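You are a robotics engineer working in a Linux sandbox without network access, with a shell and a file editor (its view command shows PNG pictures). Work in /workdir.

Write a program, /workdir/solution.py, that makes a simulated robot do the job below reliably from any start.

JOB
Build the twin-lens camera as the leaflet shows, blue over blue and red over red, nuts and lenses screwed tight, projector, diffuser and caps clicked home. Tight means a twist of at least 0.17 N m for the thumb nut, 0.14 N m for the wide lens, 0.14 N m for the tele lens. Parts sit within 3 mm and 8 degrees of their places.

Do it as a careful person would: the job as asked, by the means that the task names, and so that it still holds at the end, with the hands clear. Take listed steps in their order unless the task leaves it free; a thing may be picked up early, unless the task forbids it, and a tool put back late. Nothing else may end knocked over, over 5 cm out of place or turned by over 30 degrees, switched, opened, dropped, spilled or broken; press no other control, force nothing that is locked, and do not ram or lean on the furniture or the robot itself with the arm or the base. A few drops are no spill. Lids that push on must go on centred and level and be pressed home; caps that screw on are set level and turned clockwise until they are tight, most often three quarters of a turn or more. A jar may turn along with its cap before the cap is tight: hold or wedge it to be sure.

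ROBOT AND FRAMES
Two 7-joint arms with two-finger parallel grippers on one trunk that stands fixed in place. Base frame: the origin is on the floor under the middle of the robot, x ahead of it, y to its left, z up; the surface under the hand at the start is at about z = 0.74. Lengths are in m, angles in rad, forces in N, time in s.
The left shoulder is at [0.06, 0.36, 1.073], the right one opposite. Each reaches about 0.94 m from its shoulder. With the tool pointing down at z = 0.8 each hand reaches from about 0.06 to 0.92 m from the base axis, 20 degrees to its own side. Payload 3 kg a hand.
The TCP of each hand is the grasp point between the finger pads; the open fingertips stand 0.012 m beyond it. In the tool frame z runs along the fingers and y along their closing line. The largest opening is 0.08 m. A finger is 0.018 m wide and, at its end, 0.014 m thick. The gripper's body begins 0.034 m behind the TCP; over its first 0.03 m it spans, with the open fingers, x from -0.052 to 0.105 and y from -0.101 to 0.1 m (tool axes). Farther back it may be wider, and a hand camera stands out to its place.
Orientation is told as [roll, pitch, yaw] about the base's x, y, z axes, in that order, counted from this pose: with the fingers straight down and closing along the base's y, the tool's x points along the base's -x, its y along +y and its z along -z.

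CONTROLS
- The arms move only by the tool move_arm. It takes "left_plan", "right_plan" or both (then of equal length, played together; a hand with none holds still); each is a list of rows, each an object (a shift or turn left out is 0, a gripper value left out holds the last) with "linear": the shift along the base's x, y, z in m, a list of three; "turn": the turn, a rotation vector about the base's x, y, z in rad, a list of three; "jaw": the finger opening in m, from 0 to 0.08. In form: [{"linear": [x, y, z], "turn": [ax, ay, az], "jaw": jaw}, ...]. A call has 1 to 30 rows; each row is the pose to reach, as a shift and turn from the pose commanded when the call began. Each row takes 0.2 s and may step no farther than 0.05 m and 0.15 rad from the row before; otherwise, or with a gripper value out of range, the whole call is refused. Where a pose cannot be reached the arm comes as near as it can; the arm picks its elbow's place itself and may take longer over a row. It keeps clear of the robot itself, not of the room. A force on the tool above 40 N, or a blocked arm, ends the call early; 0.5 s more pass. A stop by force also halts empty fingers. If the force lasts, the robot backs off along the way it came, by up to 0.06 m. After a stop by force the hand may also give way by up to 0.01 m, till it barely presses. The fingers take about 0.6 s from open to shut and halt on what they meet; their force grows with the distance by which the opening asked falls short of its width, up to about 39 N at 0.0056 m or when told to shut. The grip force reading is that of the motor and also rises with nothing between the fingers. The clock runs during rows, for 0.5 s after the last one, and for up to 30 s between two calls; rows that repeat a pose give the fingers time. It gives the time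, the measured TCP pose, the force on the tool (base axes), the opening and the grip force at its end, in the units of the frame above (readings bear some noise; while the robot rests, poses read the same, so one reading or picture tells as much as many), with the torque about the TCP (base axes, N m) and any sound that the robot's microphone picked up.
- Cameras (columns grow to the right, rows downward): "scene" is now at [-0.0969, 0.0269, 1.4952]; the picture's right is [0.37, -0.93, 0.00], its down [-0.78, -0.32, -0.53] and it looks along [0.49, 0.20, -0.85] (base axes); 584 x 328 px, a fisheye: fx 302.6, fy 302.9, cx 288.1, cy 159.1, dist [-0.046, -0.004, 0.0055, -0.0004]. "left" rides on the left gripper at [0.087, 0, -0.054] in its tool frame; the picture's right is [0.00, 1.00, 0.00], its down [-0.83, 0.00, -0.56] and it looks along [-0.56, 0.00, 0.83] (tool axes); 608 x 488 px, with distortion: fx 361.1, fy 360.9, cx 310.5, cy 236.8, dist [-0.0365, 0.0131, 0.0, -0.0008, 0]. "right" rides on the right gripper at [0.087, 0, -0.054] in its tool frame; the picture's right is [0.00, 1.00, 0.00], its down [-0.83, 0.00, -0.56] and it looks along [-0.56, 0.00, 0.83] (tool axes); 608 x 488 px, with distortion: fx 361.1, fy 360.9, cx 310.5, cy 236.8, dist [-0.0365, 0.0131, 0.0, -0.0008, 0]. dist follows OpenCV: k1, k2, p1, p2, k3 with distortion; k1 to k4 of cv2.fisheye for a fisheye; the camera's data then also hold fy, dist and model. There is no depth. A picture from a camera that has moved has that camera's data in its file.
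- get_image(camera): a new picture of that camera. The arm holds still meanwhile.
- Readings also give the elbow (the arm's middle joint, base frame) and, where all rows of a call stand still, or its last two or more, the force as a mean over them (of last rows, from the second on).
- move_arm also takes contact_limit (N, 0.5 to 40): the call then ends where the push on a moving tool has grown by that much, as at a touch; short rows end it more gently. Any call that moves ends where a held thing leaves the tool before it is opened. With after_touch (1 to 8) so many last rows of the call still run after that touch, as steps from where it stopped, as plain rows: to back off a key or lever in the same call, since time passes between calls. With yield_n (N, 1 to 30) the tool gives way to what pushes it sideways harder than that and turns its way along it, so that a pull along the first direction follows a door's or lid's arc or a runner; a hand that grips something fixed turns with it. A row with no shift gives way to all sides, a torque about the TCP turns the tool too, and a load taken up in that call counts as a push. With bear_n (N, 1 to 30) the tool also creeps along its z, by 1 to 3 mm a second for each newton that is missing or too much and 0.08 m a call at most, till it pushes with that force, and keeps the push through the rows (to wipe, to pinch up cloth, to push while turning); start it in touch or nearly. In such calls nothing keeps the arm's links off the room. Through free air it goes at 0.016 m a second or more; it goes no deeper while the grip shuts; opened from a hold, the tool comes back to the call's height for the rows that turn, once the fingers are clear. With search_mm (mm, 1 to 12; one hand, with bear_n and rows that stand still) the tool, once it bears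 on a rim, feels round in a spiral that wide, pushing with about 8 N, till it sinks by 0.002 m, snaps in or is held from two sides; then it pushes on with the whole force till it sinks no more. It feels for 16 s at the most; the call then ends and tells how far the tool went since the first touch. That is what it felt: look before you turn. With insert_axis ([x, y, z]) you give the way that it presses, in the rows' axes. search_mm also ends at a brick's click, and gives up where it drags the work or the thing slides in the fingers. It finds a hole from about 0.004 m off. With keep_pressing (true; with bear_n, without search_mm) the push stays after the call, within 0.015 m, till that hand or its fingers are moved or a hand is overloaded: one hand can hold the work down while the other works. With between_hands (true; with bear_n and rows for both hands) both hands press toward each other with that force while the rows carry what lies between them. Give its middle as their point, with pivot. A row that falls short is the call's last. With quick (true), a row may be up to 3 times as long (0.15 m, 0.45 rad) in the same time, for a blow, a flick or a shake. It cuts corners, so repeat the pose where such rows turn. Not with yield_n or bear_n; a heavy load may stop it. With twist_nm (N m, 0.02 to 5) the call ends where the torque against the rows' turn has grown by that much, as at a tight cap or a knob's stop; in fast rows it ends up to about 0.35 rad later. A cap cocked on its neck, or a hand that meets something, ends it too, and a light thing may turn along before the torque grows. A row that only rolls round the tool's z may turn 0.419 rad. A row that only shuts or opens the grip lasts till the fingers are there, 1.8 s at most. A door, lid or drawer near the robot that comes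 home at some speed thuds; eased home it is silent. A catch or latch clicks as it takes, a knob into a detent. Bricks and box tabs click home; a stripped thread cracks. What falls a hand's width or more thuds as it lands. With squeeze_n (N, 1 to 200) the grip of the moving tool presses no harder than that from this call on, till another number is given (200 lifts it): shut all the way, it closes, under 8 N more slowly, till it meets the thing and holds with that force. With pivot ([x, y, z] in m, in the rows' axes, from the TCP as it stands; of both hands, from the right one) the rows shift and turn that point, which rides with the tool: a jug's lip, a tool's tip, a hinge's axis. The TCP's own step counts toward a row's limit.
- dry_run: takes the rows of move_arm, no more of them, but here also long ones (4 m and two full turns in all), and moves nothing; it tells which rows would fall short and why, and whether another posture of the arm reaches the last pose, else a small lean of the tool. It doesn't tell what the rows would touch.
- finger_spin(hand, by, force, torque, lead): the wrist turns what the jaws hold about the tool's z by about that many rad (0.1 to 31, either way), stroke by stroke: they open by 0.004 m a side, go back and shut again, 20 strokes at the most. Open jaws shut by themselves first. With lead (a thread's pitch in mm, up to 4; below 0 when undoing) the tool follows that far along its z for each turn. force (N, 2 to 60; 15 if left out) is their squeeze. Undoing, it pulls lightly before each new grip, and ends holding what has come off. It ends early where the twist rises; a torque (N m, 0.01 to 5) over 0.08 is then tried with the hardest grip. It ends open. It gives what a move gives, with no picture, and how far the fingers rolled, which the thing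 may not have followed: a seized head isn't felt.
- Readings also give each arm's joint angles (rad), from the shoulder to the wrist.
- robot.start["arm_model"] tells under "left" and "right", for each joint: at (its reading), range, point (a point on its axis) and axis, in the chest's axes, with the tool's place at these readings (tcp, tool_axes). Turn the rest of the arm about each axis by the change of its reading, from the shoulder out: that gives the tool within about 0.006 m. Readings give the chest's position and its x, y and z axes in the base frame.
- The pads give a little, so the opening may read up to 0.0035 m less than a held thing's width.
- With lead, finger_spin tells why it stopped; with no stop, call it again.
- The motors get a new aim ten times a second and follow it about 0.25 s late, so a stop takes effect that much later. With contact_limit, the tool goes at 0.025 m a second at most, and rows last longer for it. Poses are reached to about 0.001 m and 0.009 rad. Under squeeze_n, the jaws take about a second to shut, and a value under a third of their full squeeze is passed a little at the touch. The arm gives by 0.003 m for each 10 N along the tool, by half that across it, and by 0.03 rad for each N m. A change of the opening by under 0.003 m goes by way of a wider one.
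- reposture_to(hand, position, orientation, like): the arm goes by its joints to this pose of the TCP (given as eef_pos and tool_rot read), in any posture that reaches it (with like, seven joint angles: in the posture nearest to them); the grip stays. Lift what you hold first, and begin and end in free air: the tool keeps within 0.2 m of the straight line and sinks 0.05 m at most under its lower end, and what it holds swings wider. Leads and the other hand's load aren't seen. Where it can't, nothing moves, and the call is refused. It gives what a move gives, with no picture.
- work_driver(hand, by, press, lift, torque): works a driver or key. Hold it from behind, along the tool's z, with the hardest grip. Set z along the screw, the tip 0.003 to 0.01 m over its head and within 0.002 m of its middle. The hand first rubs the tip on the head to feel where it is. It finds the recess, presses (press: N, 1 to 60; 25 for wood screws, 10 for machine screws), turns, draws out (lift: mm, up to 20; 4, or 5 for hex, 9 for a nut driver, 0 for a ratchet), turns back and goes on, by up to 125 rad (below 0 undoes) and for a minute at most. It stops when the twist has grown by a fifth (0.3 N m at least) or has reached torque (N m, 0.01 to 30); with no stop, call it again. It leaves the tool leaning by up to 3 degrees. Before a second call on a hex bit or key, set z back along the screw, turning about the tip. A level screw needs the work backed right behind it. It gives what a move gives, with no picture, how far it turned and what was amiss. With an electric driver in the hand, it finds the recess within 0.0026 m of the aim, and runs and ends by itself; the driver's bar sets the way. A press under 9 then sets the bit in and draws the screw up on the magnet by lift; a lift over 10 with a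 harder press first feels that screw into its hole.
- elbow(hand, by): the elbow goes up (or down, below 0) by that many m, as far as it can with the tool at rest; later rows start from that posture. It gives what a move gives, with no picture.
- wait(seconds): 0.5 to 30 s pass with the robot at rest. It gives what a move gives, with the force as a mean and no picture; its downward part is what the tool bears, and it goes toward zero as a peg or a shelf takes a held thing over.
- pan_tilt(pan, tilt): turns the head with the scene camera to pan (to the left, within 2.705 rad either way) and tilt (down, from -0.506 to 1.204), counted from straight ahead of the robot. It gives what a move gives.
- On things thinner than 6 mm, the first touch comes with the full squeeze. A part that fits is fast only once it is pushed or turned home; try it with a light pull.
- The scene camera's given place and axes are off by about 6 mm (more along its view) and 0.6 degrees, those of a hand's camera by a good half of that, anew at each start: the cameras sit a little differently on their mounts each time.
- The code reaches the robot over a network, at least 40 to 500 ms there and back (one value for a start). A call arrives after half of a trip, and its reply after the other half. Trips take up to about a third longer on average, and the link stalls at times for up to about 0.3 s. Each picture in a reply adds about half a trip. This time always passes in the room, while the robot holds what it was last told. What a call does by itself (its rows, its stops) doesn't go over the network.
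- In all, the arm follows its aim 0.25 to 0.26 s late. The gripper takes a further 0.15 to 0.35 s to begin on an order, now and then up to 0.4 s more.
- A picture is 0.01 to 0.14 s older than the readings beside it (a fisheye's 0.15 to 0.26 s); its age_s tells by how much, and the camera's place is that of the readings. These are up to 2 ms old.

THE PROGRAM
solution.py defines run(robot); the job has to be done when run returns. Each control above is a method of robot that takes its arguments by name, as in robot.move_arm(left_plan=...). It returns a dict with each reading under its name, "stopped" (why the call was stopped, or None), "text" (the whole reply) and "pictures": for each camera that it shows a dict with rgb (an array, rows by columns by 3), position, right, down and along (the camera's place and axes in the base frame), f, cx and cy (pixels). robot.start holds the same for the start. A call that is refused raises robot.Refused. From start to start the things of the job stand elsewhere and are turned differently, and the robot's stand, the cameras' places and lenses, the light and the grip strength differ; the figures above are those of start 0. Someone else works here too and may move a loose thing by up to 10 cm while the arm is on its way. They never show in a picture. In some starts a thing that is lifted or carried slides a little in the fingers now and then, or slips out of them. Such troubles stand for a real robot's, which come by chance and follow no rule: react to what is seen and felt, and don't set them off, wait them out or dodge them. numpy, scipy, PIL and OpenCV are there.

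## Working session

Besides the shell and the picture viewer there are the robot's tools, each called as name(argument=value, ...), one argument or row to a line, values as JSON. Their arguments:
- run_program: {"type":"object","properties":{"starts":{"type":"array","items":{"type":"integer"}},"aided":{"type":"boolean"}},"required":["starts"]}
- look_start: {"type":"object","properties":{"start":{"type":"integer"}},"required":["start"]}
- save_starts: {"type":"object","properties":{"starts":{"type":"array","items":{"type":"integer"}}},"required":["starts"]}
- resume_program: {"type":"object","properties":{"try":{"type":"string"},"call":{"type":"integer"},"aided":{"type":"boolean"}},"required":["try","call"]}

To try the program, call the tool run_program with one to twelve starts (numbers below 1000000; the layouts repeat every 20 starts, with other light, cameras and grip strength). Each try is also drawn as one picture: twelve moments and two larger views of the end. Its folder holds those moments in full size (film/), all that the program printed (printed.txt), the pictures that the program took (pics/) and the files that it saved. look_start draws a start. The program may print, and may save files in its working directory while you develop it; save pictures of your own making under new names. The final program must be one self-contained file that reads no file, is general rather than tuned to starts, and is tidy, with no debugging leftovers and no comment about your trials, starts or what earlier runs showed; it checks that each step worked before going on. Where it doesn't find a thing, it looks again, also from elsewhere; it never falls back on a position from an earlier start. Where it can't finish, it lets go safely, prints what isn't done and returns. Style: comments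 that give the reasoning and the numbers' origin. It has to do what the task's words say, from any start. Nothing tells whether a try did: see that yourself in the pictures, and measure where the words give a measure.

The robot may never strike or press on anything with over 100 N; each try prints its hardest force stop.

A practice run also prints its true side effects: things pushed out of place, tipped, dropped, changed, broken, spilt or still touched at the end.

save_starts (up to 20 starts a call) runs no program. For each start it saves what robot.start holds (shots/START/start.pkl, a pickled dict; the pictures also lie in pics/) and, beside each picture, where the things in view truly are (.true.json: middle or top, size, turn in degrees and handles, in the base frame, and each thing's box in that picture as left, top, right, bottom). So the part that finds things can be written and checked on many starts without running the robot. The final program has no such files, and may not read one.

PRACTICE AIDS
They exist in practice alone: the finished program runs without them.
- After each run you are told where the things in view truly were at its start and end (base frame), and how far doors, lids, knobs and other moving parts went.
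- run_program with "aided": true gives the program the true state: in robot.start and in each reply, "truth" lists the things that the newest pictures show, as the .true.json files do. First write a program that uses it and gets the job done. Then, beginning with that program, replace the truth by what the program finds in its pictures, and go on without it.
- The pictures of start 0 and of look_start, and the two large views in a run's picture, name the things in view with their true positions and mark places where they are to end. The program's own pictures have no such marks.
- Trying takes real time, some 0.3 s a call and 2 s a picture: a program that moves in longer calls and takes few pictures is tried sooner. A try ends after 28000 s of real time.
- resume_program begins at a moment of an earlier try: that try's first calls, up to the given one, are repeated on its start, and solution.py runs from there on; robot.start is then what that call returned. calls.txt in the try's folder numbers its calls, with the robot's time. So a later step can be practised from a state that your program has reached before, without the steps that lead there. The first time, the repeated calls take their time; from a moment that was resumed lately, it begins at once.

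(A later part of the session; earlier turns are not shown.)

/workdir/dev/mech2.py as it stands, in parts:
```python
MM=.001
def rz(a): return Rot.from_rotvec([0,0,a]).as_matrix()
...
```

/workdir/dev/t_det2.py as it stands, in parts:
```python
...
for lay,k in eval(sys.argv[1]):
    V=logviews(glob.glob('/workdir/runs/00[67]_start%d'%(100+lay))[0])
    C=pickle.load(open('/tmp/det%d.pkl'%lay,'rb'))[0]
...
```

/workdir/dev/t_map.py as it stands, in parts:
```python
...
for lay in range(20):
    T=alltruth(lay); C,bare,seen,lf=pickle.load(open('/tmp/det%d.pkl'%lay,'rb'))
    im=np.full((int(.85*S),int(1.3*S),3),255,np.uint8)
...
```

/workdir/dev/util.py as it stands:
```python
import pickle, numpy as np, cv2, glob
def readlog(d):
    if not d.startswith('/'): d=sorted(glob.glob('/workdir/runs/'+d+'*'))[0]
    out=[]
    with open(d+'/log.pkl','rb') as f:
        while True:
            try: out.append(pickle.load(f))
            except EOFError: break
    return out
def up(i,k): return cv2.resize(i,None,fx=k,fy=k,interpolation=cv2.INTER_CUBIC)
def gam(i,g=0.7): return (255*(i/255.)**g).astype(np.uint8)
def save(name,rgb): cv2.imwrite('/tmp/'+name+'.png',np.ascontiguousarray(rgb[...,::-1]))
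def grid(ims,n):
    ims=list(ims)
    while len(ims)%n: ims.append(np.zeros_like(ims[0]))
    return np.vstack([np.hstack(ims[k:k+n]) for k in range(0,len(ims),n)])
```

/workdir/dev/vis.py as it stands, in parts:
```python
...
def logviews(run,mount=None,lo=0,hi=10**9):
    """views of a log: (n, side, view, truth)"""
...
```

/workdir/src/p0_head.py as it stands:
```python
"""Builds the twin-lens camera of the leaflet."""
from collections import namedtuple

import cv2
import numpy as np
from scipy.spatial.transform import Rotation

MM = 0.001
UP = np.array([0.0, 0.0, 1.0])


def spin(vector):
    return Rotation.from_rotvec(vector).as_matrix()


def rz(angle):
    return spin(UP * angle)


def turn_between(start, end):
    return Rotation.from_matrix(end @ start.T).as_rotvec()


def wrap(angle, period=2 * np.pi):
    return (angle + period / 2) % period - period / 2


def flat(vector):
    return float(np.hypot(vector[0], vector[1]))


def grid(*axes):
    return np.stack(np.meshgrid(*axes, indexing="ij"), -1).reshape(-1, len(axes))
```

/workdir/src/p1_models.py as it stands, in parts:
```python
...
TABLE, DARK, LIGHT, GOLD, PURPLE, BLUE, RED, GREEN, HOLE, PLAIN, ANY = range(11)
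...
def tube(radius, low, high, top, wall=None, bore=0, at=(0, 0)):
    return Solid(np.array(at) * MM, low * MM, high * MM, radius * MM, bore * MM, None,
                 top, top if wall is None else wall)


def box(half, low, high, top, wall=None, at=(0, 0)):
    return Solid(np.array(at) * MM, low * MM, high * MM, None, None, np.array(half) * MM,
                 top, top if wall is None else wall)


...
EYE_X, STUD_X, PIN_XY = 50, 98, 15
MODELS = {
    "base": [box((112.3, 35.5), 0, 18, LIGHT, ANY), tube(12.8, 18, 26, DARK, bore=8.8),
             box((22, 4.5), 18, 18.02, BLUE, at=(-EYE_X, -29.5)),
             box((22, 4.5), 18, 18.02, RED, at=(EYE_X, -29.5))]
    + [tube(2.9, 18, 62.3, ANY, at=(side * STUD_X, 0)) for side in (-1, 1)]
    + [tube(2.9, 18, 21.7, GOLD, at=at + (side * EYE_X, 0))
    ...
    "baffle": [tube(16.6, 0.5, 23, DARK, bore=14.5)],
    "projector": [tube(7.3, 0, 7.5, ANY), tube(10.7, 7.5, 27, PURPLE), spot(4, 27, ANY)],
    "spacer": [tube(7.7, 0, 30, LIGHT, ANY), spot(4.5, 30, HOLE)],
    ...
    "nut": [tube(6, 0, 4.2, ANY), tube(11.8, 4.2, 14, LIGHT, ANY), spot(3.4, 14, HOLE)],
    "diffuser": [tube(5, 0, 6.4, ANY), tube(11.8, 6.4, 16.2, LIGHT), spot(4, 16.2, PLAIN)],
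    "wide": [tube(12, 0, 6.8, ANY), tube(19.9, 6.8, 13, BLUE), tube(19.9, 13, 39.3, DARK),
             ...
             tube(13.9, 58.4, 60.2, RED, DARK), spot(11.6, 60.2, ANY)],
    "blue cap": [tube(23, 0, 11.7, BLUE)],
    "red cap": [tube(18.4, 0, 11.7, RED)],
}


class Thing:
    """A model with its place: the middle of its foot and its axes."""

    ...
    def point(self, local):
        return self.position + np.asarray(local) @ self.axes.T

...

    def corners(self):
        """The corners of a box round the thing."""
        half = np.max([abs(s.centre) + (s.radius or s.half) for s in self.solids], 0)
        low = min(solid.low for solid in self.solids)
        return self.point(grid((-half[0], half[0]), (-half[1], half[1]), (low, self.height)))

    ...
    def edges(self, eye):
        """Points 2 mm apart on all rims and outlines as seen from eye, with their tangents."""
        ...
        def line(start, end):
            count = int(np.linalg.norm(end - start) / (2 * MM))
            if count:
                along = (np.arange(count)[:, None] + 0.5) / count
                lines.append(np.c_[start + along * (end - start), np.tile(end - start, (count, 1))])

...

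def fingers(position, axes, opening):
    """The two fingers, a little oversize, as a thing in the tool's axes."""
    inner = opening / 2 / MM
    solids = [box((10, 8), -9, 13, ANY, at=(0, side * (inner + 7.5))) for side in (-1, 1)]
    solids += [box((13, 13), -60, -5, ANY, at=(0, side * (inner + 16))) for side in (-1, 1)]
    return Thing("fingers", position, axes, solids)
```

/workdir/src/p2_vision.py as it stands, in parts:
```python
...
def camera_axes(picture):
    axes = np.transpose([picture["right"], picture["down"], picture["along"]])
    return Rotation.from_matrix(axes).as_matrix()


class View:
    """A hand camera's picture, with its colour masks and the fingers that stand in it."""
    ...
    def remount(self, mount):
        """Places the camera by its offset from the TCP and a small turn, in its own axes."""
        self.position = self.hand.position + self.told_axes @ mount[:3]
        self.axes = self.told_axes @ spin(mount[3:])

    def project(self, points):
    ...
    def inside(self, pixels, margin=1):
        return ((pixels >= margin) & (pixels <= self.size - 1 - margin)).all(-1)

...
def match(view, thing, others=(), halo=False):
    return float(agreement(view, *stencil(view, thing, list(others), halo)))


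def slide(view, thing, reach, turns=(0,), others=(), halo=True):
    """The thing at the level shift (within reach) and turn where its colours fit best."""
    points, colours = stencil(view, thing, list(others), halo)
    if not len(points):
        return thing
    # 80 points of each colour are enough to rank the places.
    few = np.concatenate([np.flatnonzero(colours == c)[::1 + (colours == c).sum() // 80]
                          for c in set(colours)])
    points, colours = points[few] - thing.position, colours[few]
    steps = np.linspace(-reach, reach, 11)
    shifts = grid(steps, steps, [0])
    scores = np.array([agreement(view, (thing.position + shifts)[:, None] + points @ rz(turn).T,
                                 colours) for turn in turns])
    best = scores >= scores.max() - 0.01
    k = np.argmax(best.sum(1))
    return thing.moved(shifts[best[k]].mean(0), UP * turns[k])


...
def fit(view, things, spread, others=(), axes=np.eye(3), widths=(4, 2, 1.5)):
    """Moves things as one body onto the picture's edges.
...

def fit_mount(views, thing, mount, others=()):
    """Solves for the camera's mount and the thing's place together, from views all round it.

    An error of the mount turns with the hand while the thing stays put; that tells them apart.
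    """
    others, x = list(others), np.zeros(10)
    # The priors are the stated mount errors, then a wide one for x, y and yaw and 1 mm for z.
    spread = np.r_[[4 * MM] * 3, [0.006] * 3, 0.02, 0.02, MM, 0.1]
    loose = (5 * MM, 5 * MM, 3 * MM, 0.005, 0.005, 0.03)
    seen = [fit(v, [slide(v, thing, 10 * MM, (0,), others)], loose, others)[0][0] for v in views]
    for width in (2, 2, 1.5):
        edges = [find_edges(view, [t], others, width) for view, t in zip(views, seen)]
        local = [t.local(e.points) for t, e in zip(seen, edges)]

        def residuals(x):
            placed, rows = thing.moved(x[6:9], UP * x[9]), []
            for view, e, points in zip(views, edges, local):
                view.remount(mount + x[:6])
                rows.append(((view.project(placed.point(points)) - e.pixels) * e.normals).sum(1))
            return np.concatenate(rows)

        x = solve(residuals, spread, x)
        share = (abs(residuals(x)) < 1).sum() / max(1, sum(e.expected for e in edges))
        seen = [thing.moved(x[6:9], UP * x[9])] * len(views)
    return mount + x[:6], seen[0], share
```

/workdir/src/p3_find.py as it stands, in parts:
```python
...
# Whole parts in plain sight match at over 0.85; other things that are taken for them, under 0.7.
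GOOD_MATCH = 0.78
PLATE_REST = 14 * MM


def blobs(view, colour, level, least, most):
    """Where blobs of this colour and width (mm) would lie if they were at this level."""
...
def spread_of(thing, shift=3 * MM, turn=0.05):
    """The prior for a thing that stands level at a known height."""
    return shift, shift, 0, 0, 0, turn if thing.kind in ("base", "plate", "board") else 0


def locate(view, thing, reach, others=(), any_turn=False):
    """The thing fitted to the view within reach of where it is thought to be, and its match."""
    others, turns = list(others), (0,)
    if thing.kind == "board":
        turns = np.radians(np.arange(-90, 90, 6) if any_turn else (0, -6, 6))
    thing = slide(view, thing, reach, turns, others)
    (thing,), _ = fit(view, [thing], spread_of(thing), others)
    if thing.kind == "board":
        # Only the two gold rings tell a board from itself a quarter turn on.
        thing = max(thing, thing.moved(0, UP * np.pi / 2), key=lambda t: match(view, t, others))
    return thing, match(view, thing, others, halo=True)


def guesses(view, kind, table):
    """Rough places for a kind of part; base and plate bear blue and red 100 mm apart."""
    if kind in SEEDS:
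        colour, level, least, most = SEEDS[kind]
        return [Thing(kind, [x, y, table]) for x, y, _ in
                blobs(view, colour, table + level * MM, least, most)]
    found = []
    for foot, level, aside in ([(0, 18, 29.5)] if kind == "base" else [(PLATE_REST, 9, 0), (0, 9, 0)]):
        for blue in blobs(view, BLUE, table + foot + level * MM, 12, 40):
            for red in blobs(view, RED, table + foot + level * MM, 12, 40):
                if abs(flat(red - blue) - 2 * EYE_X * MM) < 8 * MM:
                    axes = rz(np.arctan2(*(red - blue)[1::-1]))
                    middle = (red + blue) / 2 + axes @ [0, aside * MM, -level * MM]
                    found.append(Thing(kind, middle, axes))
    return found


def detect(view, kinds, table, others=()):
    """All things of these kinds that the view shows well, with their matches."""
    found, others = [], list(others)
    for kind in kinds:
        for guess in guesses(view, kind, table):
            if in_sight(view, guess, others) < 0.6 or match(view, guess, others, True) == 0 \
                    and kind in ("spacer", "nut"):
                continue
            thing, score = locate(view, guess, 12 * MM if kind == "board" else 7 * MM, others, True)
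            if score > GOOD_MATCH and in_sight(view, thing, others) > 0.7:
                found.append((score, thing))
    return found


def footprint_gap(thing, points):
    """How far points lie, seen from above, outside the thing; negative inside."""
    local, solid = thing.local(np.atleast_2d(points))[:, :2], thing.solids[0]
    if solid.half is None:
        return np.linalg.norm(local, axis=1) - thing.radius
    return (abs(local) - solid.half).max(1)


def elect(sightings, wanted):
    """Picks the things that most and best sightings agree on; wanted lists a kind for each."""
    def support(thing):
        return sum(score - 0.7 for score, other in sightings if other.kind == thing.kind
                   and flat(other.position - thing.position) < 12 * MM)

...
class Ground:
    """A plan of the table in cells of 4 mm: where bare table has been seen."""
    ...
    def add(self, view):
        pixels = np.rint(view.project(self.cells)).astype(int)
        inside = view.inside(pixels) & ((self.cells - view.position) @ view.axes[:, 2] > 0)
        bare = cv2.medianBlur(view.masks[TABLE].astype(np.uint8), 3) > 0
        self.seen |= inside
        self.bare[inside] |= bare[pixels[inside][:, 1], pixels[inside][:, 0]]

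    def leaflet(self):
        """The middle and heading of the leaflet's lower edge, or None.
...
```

View /tmp/a.png

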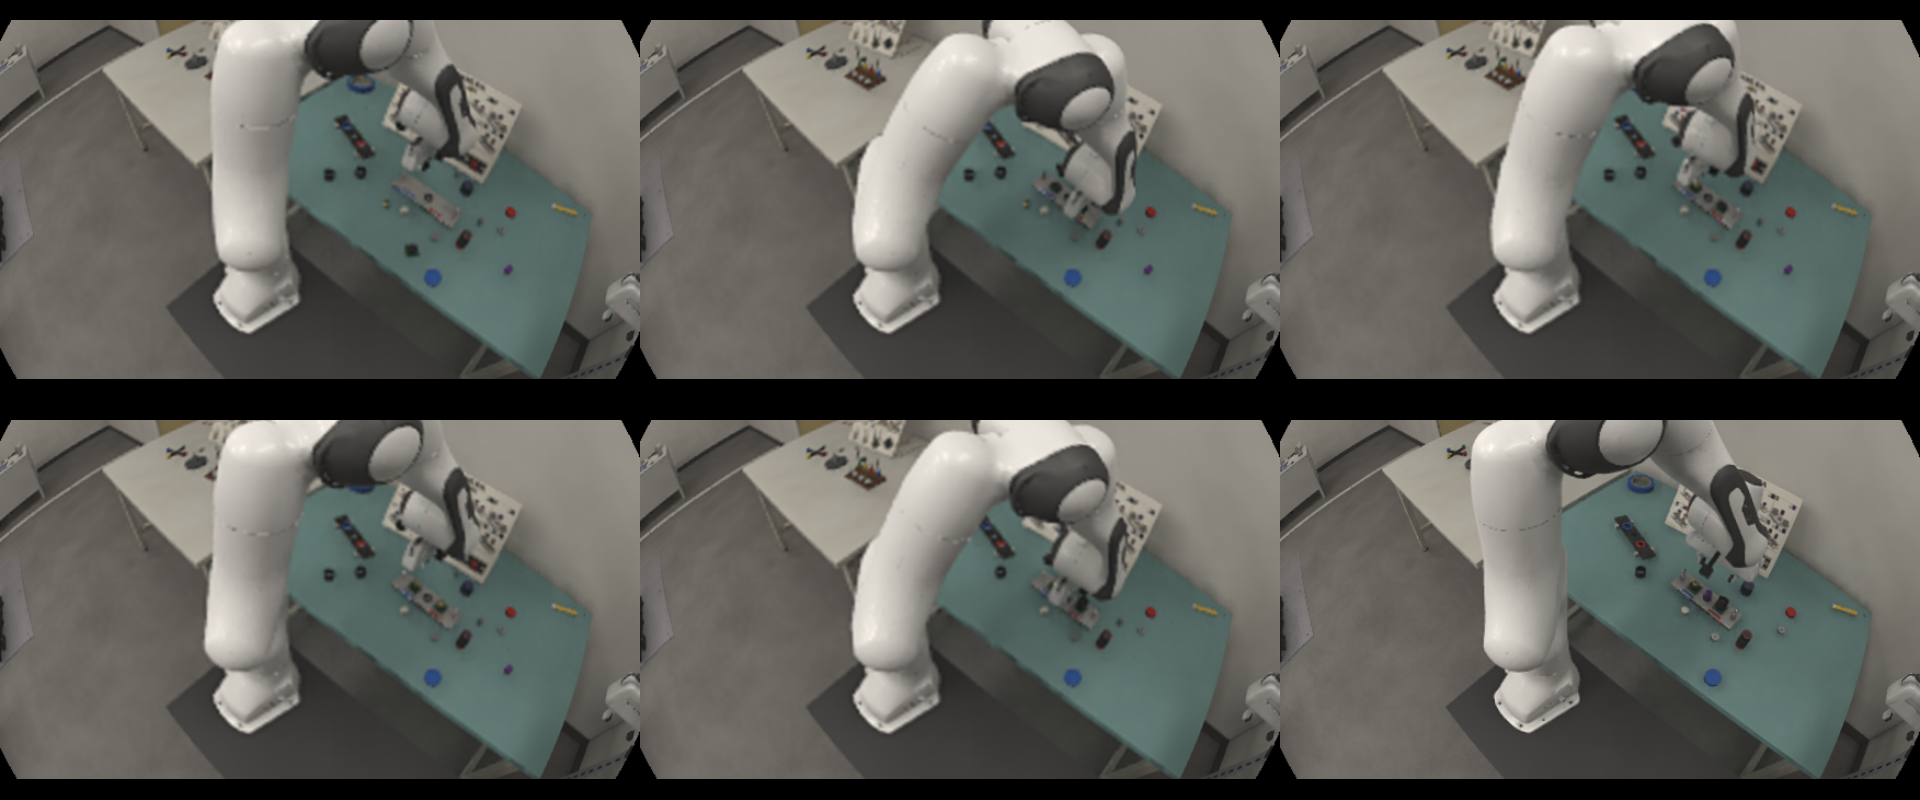

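```bash
cd /workdir/dev && python - <<'EOF'
from vis import *
L=readlog('014')
for n,name,k,e in L[:45]:
    if 'text' in e:
        l=[x for x in e['text'].split('\n') if 'allow' in x]
        if 'left_eef_pos' in e: print(n,e['left_eef_pos'],e['left_tool_rot'],e['left_joint angles'][-1],l, [k for k in e if 'allow' in k])
import pickle
s=pickle.load(open('/workdir/shots/0/start.pkl','rb'))
print(s.keys()); print(s['arm_model']['left'])
EOF
```

```text
1 [0.4208, 0.3004, 1.0288] [0.0, 0.0, 0.002] 0.127 ["right joints allow a turn about the tool's z of: [2.967, -4.538]"] ["right joints allow a turn about the tool's z of"]
2 [0.4902, 0.2113, 0.8991] [0.002, 0.0, 1.4] 1.751 ["left joints allow a turn about the tool's z of: [5.411, -0.175]"] ["left joints allow a turn about the tool's z of"]
3 [0.4901, 0.2117, 0.8987] [0.0, 0.001, 1.398] 1.744 [] []
5 [0.5706, 0.1647, 0.8666] [0.002, -0.002, 0.697] 1.229 ["left joints allow a turn about the tool's z of: [5.411, -1.047]"] ["left joints allow a turn about the tool's z of"]
6 [0.5705, 0.1651, 0.8667] [-0.002, -0.002, 0.702] 1.232 [] []
8 [0.5395, 0.2519, 0.869] [0.005, -0.002, -0.005] 0.37 ["left joints allow a turn about the tool's z of: [4.538, -1.745]"] ["left joints allow a turn about the tool's z of"]
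9 [0.5395, 0.2519, 0.8688] [0.007, 0.0, -0.002] 0.377 [] []
11 [0.5355, 0.1525, 0.8996] [-0.002, 0.002, 0.003] 0.548 ["left joints allow a turn about the tool's z of: [4.712, -1.571]"] ["left joints allow a turn about the tool's z of"]
12 [0.5355, 0.1525, 0.8996] [-0.003, 0.002, 0.002] 0.543 [] []
14 [0.5756, 0.243, 0.8667] [-0.005, -0.004, -0.703] -0.25 ["left joints allow a turn about the tool's z of: [3.84, -2.443]"] ["left joints allow a turn about the tool's z of"]
15 [0.5756, 0.243, 0.8669] [-0.004, -0.004, -0.7] -0.244 [] []
17 [0.4874, 0.1993, 0.8682] [0.005, 0.005, -1.503] -0.932 ["left joints allow a turn about the tool's z of: [3.142, -3.142]"] ["left joints allow a turn about the tool's z of"]
18 [0.4875, 0.1992, 0.8681] [0.003, 0.003, -1.499] -0.93 [] []
20 [0.5767, 0.1678, 0.8964] [0.0, 0.003, -2.3] -1.595 ["left joints allow a turn about the tool's z of: [2.443, -4.014]"] ["left joints allow a turn about the tool's z of"]
21 [0.5772, 0.1683, 0.8965] [0.002, 0.003, -2.299] -1.593 [] []
23 [0.5262, 0.2505, 0.8686] [0.002, -0.003, -2.909] -2.281 ["left joints allow a turn about the tool's z of: [1.745, -4.712]"] ["left joints allow a turn about the tool's z of"]
24 [0.5263, 0.2501, 0.8689] [0.0, -0.005, -2.906] -2.278 [] []
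26 [0.5009, 0.2005, 0.9493] [-0.002, 0.003, -1.498] -1.292 ["left joints allow a turn about the tool's z of: [2.443, -4.014]"] ["left joints allow a turn about the tool's z of"]
27 [0.5003, 0.2015, 0.9513] [-0.004, 0.0, 0.005] -0.023 ["left joints allow a turn about the tool's z of: [3.84, -2.443]"] ["left joints allow a turn about the tool's z of"]
28 [0.3849, 0.3444, 0.8991] [-0.002, -0.004, -0.004] -0.464 ["left joints allow a turn about the tool's z of: [4.363, -2.793]"] ["left joints allow a turn about the tool's z of"]
29 [0.3841, 0.3393, 0.8146] [0.011, 0.004, 0.002] 0.269 ["left joints allow a turn about the tool's z of: [2.269, -1.92]"] ["left joints allow a turn about the tool's z of"]
30 [0.3842, 0.3398, 0.8142] [0.007, 0.005, 0.002] 0.262 [] []
32 [0.3816, 0.3388, 0.7891] [0.0, -0.002, -1.002] -0.264 ["left joints allow a turn about the tool's z of: [3.665, -3.84]"] ["left joints allow a turn about the tool's z of"]
33 [0.382, 0.3382, 0.7886] [0.0, -0.002, -1.004] -0.264 [] []
35 [0.3837, 0.3415, 0.8144] [-0.004, 0.0, 0.002] 0.199 ["left joints allow a turn about the tool's z of: [2.094, -1.92]"] ["left joints allow a turn about the tool's z of"]
36 [0.3848, 0.3406, 0.8093] [0.002, -0.351, -0.002] 2.016 ["left joints allow a turn about the tool's z of: [6.283, -0.524]"] ["left joints allow a turn about the tool's z of"]
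37 [0.3848, 0.3406, 0.8093] [0.002, -0.349, -0.002] 2.014 [] []
39 [0.3855, 0.3417, 0.8379] [-0.001, -0.234, -0.002] 1.14 ["left joints allow a turn about the tool's z of: [4.712, -0.873]"] ["left joints allow a turn about the tool's z of"]
40 [0.4401, 0.2867, 0.9012] [0.002, -0.002, -0.001] 0.396 ["left joints allow a turn about the tool's z of: [4.538, -1.745]"] ["left joints allow a turn about the tool's z of"]
41 [0.4429, 0.2846, 0.8128] [-0.002, 0.004, 0.005] -0.115 ["left joints allow a turn about the tool's z of: [4.712, -2.618]"] ["left joints allow a turn about the tool's z of"]
42 [0.4428, 0.2848, 0.8123] [0.0, 0.002, 0.005] -0.113 [] []
44 [0.442, 0.2863, 0.792] [0.0, -0.002, -1.002] -1.079 ["left joints allow a turn about the tool's z of: [3.665, -3.665]"] ["left joints allow a turn about the tool's z of"]
45 [0.442, 0.2865, 0.7919] [0.0, 0.0, -1.002] -1.08 [] []
dict_keys(['stopped', 'text', 'time_s', 'left_eef_pos', 'left_tool_rot', 'left_ft_force', 'left_moment', 'left_opening', 'left_grasp_force', 'left_joint angles', 'left_elbow', 'right_eef_pos', 'right_tool_rot', 'right_ft_force', 'right_moment', 'right_opening', 'right_grasp_force', 'right_joint angles', 'right_elbow', 'chest position', 'chest axes', 'head pan, tilt', 'pictures', 'arm_model'])
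{'at': [-0.00279, -0.1679, 0.0836, 2.37435, 0.01728, 0.93445, 0.06981], 'range': [[-2.86234, 2.86234], [-1.72788, 1.72788], [-2.86234, 2.86234], [0.10472, 3.03687], [-2.86234, 2.86234], [-0.57596, 3.12414], [-3.64774, 2.07694]], 'point': [[0.06, 0.36, 0.0], [0.06, 0.36, 0.0], [0.0072, 0.3599, 0.3116], [0.0883, 0.3532, 0.3253], [0.4452, 0.327, 0.1635], [0.4452, 0.327, 0.1635], [0.533, 0.3209, 0.0565]], 'axis': [[0.0, 0.0, -1.0], [-0.0028, 1.0, 0.0], [0.167, 0.0005, -0.986], [0.0795, 0.9967, 0.0139], [-0.8024, 0.0557, 0.5941], [0.0693, 0.9976, 0.0], [-0.0001, 0.0, 1.0]], 'slides': [False, False, False, False, False, False, False], 'tcp': [0.533, 0.3209, -0.0435], 'tool_axes': [[-1.0, -0.0005, -0.0001], [-0.0005, 1.0, 0.0], [0.0001, 0.0, -1.0]]}
```

```bash
cd /workdir/dev && python - <<'EOF'
from vis import *
import pickle
ims=[]
for lay in (2,4,8,15):
    V=logviews(glob.glob('/workdir/runs/00[67]_start%d'%(100+lay))[0])
    C=pickle.load(open('/tmp/det%d.pkl'%lay,'rb'))[0]
    k,p,yaw=[c for c in C if c[0]=='plate'][0]
    t=Thing(k,p,rz(yaw))
    best=sorted(V,key=lambda v:np.linalg.norm(v.project(t.position)-v.centre))[:2]
    for v in best:
        P=t.point(grid(np.arange(-60,60,.25)*MM,np.arange(-130,130,.25)*MM,[-0.002])[:,[1,0,2]])
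        u=v.project(P).reshape(480,1040,2).astype(np.float32)
        im=gam(cv2.remap(v.rgb.astype(np.uint8),u[...,0],u[...,1],cv2.INTER_CUBIC),.7).copy()
        for x in range(-120,121,20): cv2.line(im,(520+4*x,0),(520+4*x,15),(255,255,0)); cv2.putText(im,str(x),(510+4*x,30),0,.4,(255,255,0))
        for y in range(-40,41,10): cv2.line(im,(0,240+4*y),(15,240+4*y),(255,255,0))
        ims.append(cv2.resize(im,None,fx=.8,fy=.8))
save('a',util.grid(ims,2))
EOF
```

```text
(no output)
```

View /tmp/a.png

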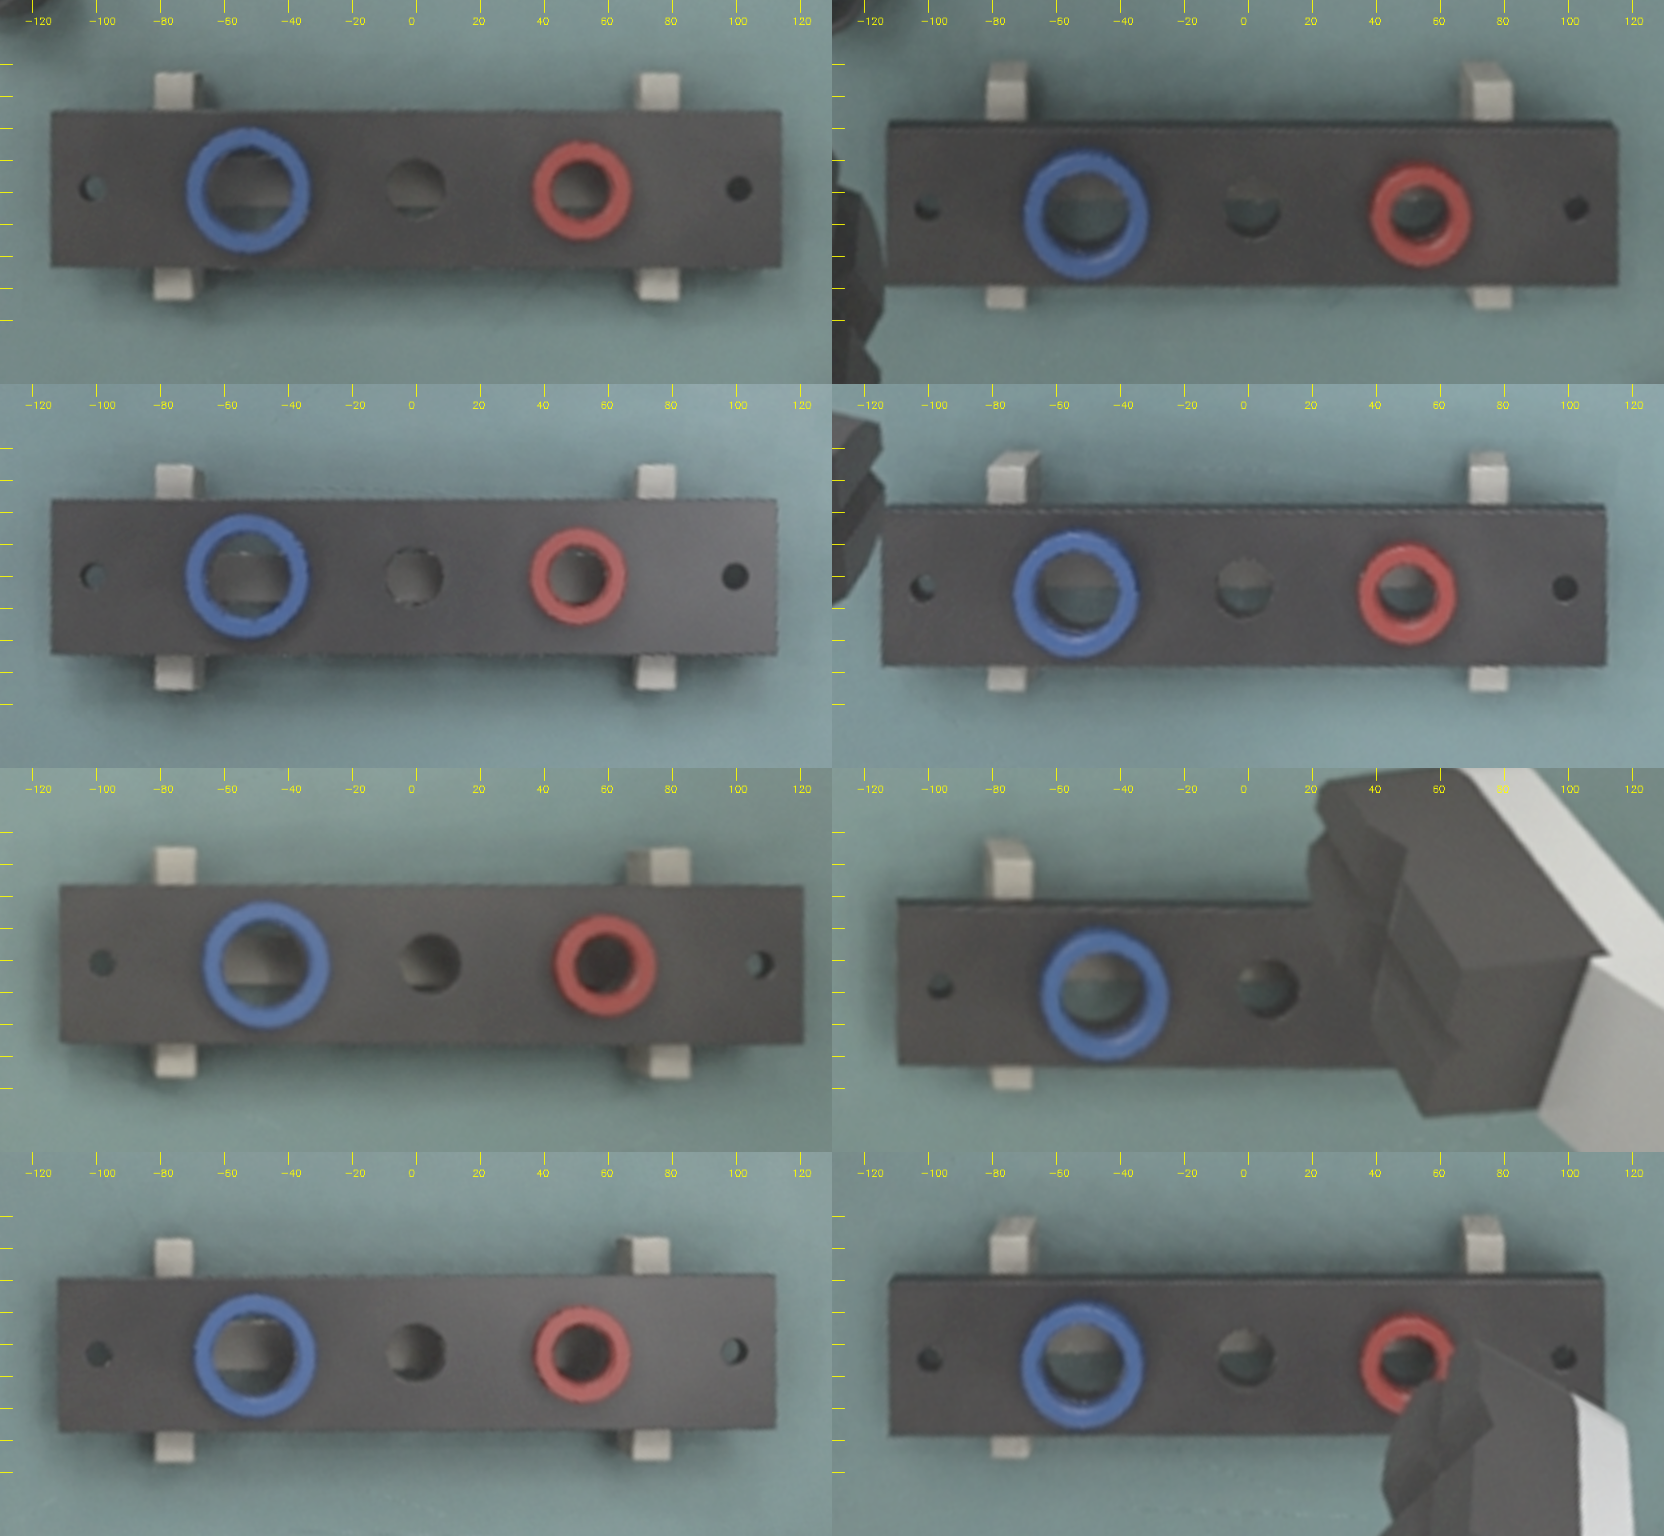

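```bash
cd /workdir && python - <<'EOF'
import re
p='src/p1_models.py'; s=open(p).read()
s=s.replace('''    "red cap": [tube(18.4, 0, 11.7, RED)],
}
''','''    "red cap": [tube(18.4, 0, 11.7, RED)],
}
# The plate waits on two rails.
PLATE_REST = 14
RAILS = [box((6, 35), 0, PLATE_REST, ANY, at=(side * 75, 0)) for side in (-1, 1)]
''')
s=s.replace('''    def corners(self):''','''    def within(self, frame):
        """The thing as seen from another thing's place and axes."""
        return Thing(self.kind, frame.local(self.position), frame.axes.T @ self.axes, self.solids)

    def on(self, frame):
        """The reverse of within."""
        return Thing(self.kind, frame.point(self.position), frame.axes @ self.axes, self.solids)

    def gaps(self, points):
        """For each solid, how far the nearest of the points is from it; negative inside."""
        local, gaps = self.local(points), []
        for solid in self.solids:
            aside = local[:, :2] - solid.centre
            aside = (np.hypot(*aside.T) - solid.radius if solid.radius
                     else (abs(aside) - solid.half).max(1))
            beyond = np.maximum(solid.low - local[:, 2], local[:, 2] - solid.high)
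            gaps.append(np.maximum(aside, beyond).min(initial=1))
        return np.array(gaps)

    def corners(self):''')
s=s.replace('''def fingers(position''','''def merged(things):
    """One thing made of several that stand square on the first."""
    solids = []
    for thing in things:
        x, y, z = things[0].local(thing.position)
        solids += [s._replace(centre=s.centre + (x, y), low=s.low + z, high=s.high + z)
                   for s in thing.solids]
    return Thing(things[0].kind, things[0].position, things[0].axes, solids)


def fingers(position''')
open(p,'w').write(s)
p='src/p3_find.py'; s=open(p).read()
s=s.replace('PLATE_REST = 14 * MM\n','')
s=s.replace('''    for foot, level, aside in ([(0, 18, 29.5)] if kind == "base" else [(PLATE_REST, 9, 0), (0, 9, 0)]):
        for blue in blobs(view, BLUE, table + foot + level * MM, 12, 40):
            for red in blobs(view, RED, table + foot + level * MM, 12, 40):''','''    level, aside = (18, 29.5) if kind == "base" else (9, 0)
    for foot in (0,) if kind == "base" else (PLATE_REST, 0):
        for blue in blobs(view, BLUE, table + (foot + level) * MM, 12, 40):
            for red in blobs(view, RED, table + (foot + level) * MM, 12, 40):''')
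s=s.replace('''def locate(view, thing, reach, others=(), any_turn=False):
    """The thing fitted to the view within reach of where it is thought to be, and its match."""
    others, turns = list(others), (0,)
    if thing.kind == "board":
        turns = np.radians(np.arange(-90, 90, 6) if any_turn else (0, -6, 6))
    thing = slide(view, thing, reach, turns, others)
''','''def locate(view, thing, reach, others=(), swing=0.1):
    """The thing fitted to the view, and its match.

    It is looked for within reach (m) and swing (rad) of where it is thought to be.
    """
    others, turns = list(others), (0,)
    if thing.kind in KEYED:
        # Steps that move the thing's rim by about 2.5 mm, the smallest turns first.
        turns = np.arange(0, swing, 2.5 * MM / thing.radius)
        turns = np.c_[turns, -turns].ravel()[1:]
    thing = slide(view, thing, reach, turns, others)
''')
s=s.replace('''turn if thing.kind in ("base", "plate", "board") else 0''','''turn if thing.kind in KEYED else 0''')
s=s.replace('''            thing, score = locate(view, guess, 12 * MM if kind == "board" else 7 * MM, others, True)
''','''            reach, swing = (12 * MM, np.pi / 2) if kind == "board" else (7 * MM, 0.03)
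            thing, score = locate(view, guess, reach, others, swing)
''')
s=s.replace('GOOD_MATCH = 0.78\n','''GOOD_MATCH = 0.72
# Parts that are not round, with the turn after which they look the same again.
KEYED = {"base": 2 * np.pi, "plate": 2 * np.pi, "board": np.pi}
''')
s=s.replace("sum(score - 0.7 for","sum(score - 0.65 for")
open(p,'w').write(s)
p='src/p2_vision.py'; s=open(p).read()
s=s.replace('''    steps = np.linspace(-reach, reach, 11)
''','''    steps = np.linspace(-reach, reach, 1 + 2 * max(5, int(reach / (4 * MM))))
''').replace('\n\n\n\ndef fit_mount','\n\n\ndef fit_mount')
open(p,'w').write(s)
EOF
cat > src/p4_arm.py <<'EOF'


# ---------------------------------------------------------------- moving

TOOL_DOWN = np.diag([-1.0, 1.0, -1.0])
# With the tool upright at the table's level an arm gets to 0.80 m from its shoulder.
REACH = 0.775
# The last joint has 5.72 rad; this much either way of its middle leaves a little for the elbow.
WRIST = 2.7


class Trouble(Exception):
    """A step went wrong; it may be tried again."""


def rotation(pose):
    return Rotation.from_euler("xyz", pose[3:]).as_matrix()


def hand_at(pose, opening=0.0):
    return fingers(pose[:3], rotation(pose) @ TOOL_DOWN, opening)


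def raised(pose, by):
    return pose + np.r_[0, 0, by, 0, 0, 0]


def drawn_back(pose, by):
    """The pose so far back along the fingers."""
    return pose + np.r_[rotation(pose)[:, 2] * by, 0, 0, 0]


class Arm:
    """One arm. A pose is x, y, z, roll, pitch and yaw; the yaw counts on past half a turn."""

    def __init__(self, robot, side):
        self.robot, self.side, self.sign = robot, side, 1 if side == "left" else -1
        self.shoulder = np.array([0.06, 0.36 * self.sign, 1.073])
        self.held = None  # The part in the fingers, in the tool's axes.
        self.tint, self.heard = None, ""
        self.read(robot.start)
        picture = robot.start["pictures"][side]
        self.mount = np.r_[(picture["position"] - self.pose[:3]) @ camera_axes(picture), 0, 0, 0]

    def easy_yaw(self, point):
        """The yaw at the middle of the wrist's range, with the tool at this point."""
        return np.arctan2(*(point[:2] - self.shoulder[:2])[::-1]) - self.sign * np.pi / 4

    def wound(self, yaw, point):
        return self.easy_yaw(point) + wrap(yaw - self.easy_yaw(point))

    def reaches(self, pose):
        # The wrist stands 0.21 m behind the TCP, so leaning the hand back adds reach.
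        return (flat(drawn_back(pose, 0.21)[:3] - self.shoulder) < REACH
                and abs(pose[5] - self.easy_yaw(pose)) < WRIST)

    def load(self, pose=None):
        return self.held.on(hand_at(self.pose if pose is None else pose))

    def pose_for(self, position, yaw):
        """The pose, at this yaw of the hand, in which the held part stands upright at position."""
        lean = np.cross(TOOL_DOWN @ self.held.axes[:, 2], UP)
        size = np.linalg.norm(lean) + 1e-9
        turn = rz(yaw) @ spin(lean / size * np.arcsin(min(size, 1)))
        roll, pitch, heading = Rotation.from_matrix(turn).as_euler("xyz")
        return np.r_[position - turn @ TOOL_DOWN @ self.held.position,
                     roll, pitch, yaw + wrap(heading - yaw)]

    def read(self, reply):
        position, (roll, pitch, yaw) = (np.array(reply[f"{self.side}_{name}"])
                                        for name in ("eef_pos", "tool_rot"))
        self.pose = np.r_[position, roll, pitch, self.wound(yaw, position)]
        self.opening = reply[f"{self.side}_opening"]
        self.twist = reply[f"{self.side}_moment"][2]
        self.heard += "".join(line for line in reply["text"].splitlines() if "heard" in line)

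    def rows(self, rows, **options):
        """Plays rows; tells whether they ran to their end."""
        try:
            reply = self.robot.move_arm(**{f"{self.side}_plan": rows}, **options)
        except self.robot.Refused as refusal:
            raise Trouble(f"a move was refused: {refusal}")
        self.read(reply)
        dbg_reply(self, reply, options)  #DBG
        if self.held and self.opening < GRIPS[self.held.kind].width - 5 * MM:
            raise Trouble(f"the {self.held.kind} left the fingers")
        return not reply["stopped"]

    def move(self, *poses, step=0.045, jaw=None, **options):
        """Goes through the poses in straight lines; False if a touch ended the move."""
        path = [self.pose]
        for pose in poses:
            way = pose - path[-1]
            count = 1 + int(max(np.linalg.norm(way[:3]) / step, np.linalg.norm(way[3:]) / 0.13))
            path += list(path[-1] + way * np.arange(1, count + 1)[:, None] / count)
        grip = {} if jaw is None else {"jaw": jaw}
        # 24 rows turn by less than half a turn, so that their rotation vectors don't flip.
        for first in range(0, len(path) - 1, 24):
            start, *leg = path[first:first + 25]
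            rows = [dict(linear=(pose[:3] - start[:3]).tolist(),
                         turn=turn_between(rotation(start), rotation(pose)).tolist(), **grip)
                    for pose in leg]
            if not self.rows(rows, **options):
                return False
            miss = self.pose - leg[-1]
            if np.linalg.norm(miss[:3]) > 10 * MM or np.linalg.norm(miss[3:]) > 0.06:
                raise Trouble(f"the {self.side} arm fell short of its aim")
        return True

    def go(self, *poses, **options):
        """A move through what should be free air."""
        if not self.move(*poses, **options):
            raise Trouble(f"the {self.side} hand met something on its way")

    def settle(self, pose):
        """Each move ends up to 1 mm off at random; small corrections take that out."""
        for _ in range(4):
            miss = pose - self.pose
            if flat(miss) < 0.45 * MM and abs(miss[2]) < MM and abs(miss[3:]).max() < 0.008:
                break
            self.go(pose)

    def feel(self, pose, step=2 * MM):
        """Moves toward the pose until it touches; 2 mm a row keeps the late stop under 10 N."""
        return not self.move(pose, step=step, contact_limit=3)

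    def shut(self, force):
        self.rows([{"jaw": 0}], squeeze_n=force)

    def open(self, opening):
        self.held = None
        self.rows([{"jaw": opening}])

    def look(self):
        # The hand creeps for a moment after a move, and a picture comes without readings.
        self.read(self.robot.wait(seconds=0.5))
        picture = self.robot.get_image(camera=self.side)["pictures"][self.side]
        view = View(picture, hand_at(self.pose, self.opening), self.mount, self.tint)
        self.tint = view.tint
        dbg_view(self, view)  #DBG
        return view
EOF
cat > src/p5_bench.py <<'EOF'


# ---------------------------------------------------------------- the bench

Grip = namedtuple("Grip", "tip width")
# How high over a part's foot the fingertips go, and how wide the part is there (mm). The tips
# are as low as lets them clear the part's neighbours once it is in place.
GRIPS = {kind: Grip(tip * MM, width * MM) for kind, (tip, width) in {
    "board": (4, 26.6), "filter": (8, 19.4), "baffle": (12, 33), "projector": (13, 21.4),
    "spacer": (15, 15.4), "plate": (-4, 47.6), "nut": (5, 23.6), "diffuser": (9, 23),
    "wide": (26, 39.8), "tele": (46, 31), "blue cap": (2.5, 45.6), "red cap": (2.5, 36.6)}.items()}
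TIP = 12 * MM
# The fingers stand this much wider than a part when they come down round it, or let go of it.
WIDE, AJAR = 14 * MM, 8 * MM
# The gripper's body with its camera as specified, 5 mm oversize for what is only roughly known.
BODY = box((83.5, 106), -250, -29, ANY, at=(26.5, 0))
# The leaflet's face as measured in pictures: width, height, and how far it leans back (rad).
LEAFLET = 0.42, 0.265, 0.47
# A hand this high over the table passes over the leaflet.
OVERHEAD = 0.295


class Bench:
    """What is known of the table, and the moves and looks that depend on it."""

    def __init__(self, robot):
        self.arms = [Arm(robot, side) for side in ("left", "right")]
        self.unparked = list(self.arms)
        self.table = 0.74
        self.ground = Ground(self.table)
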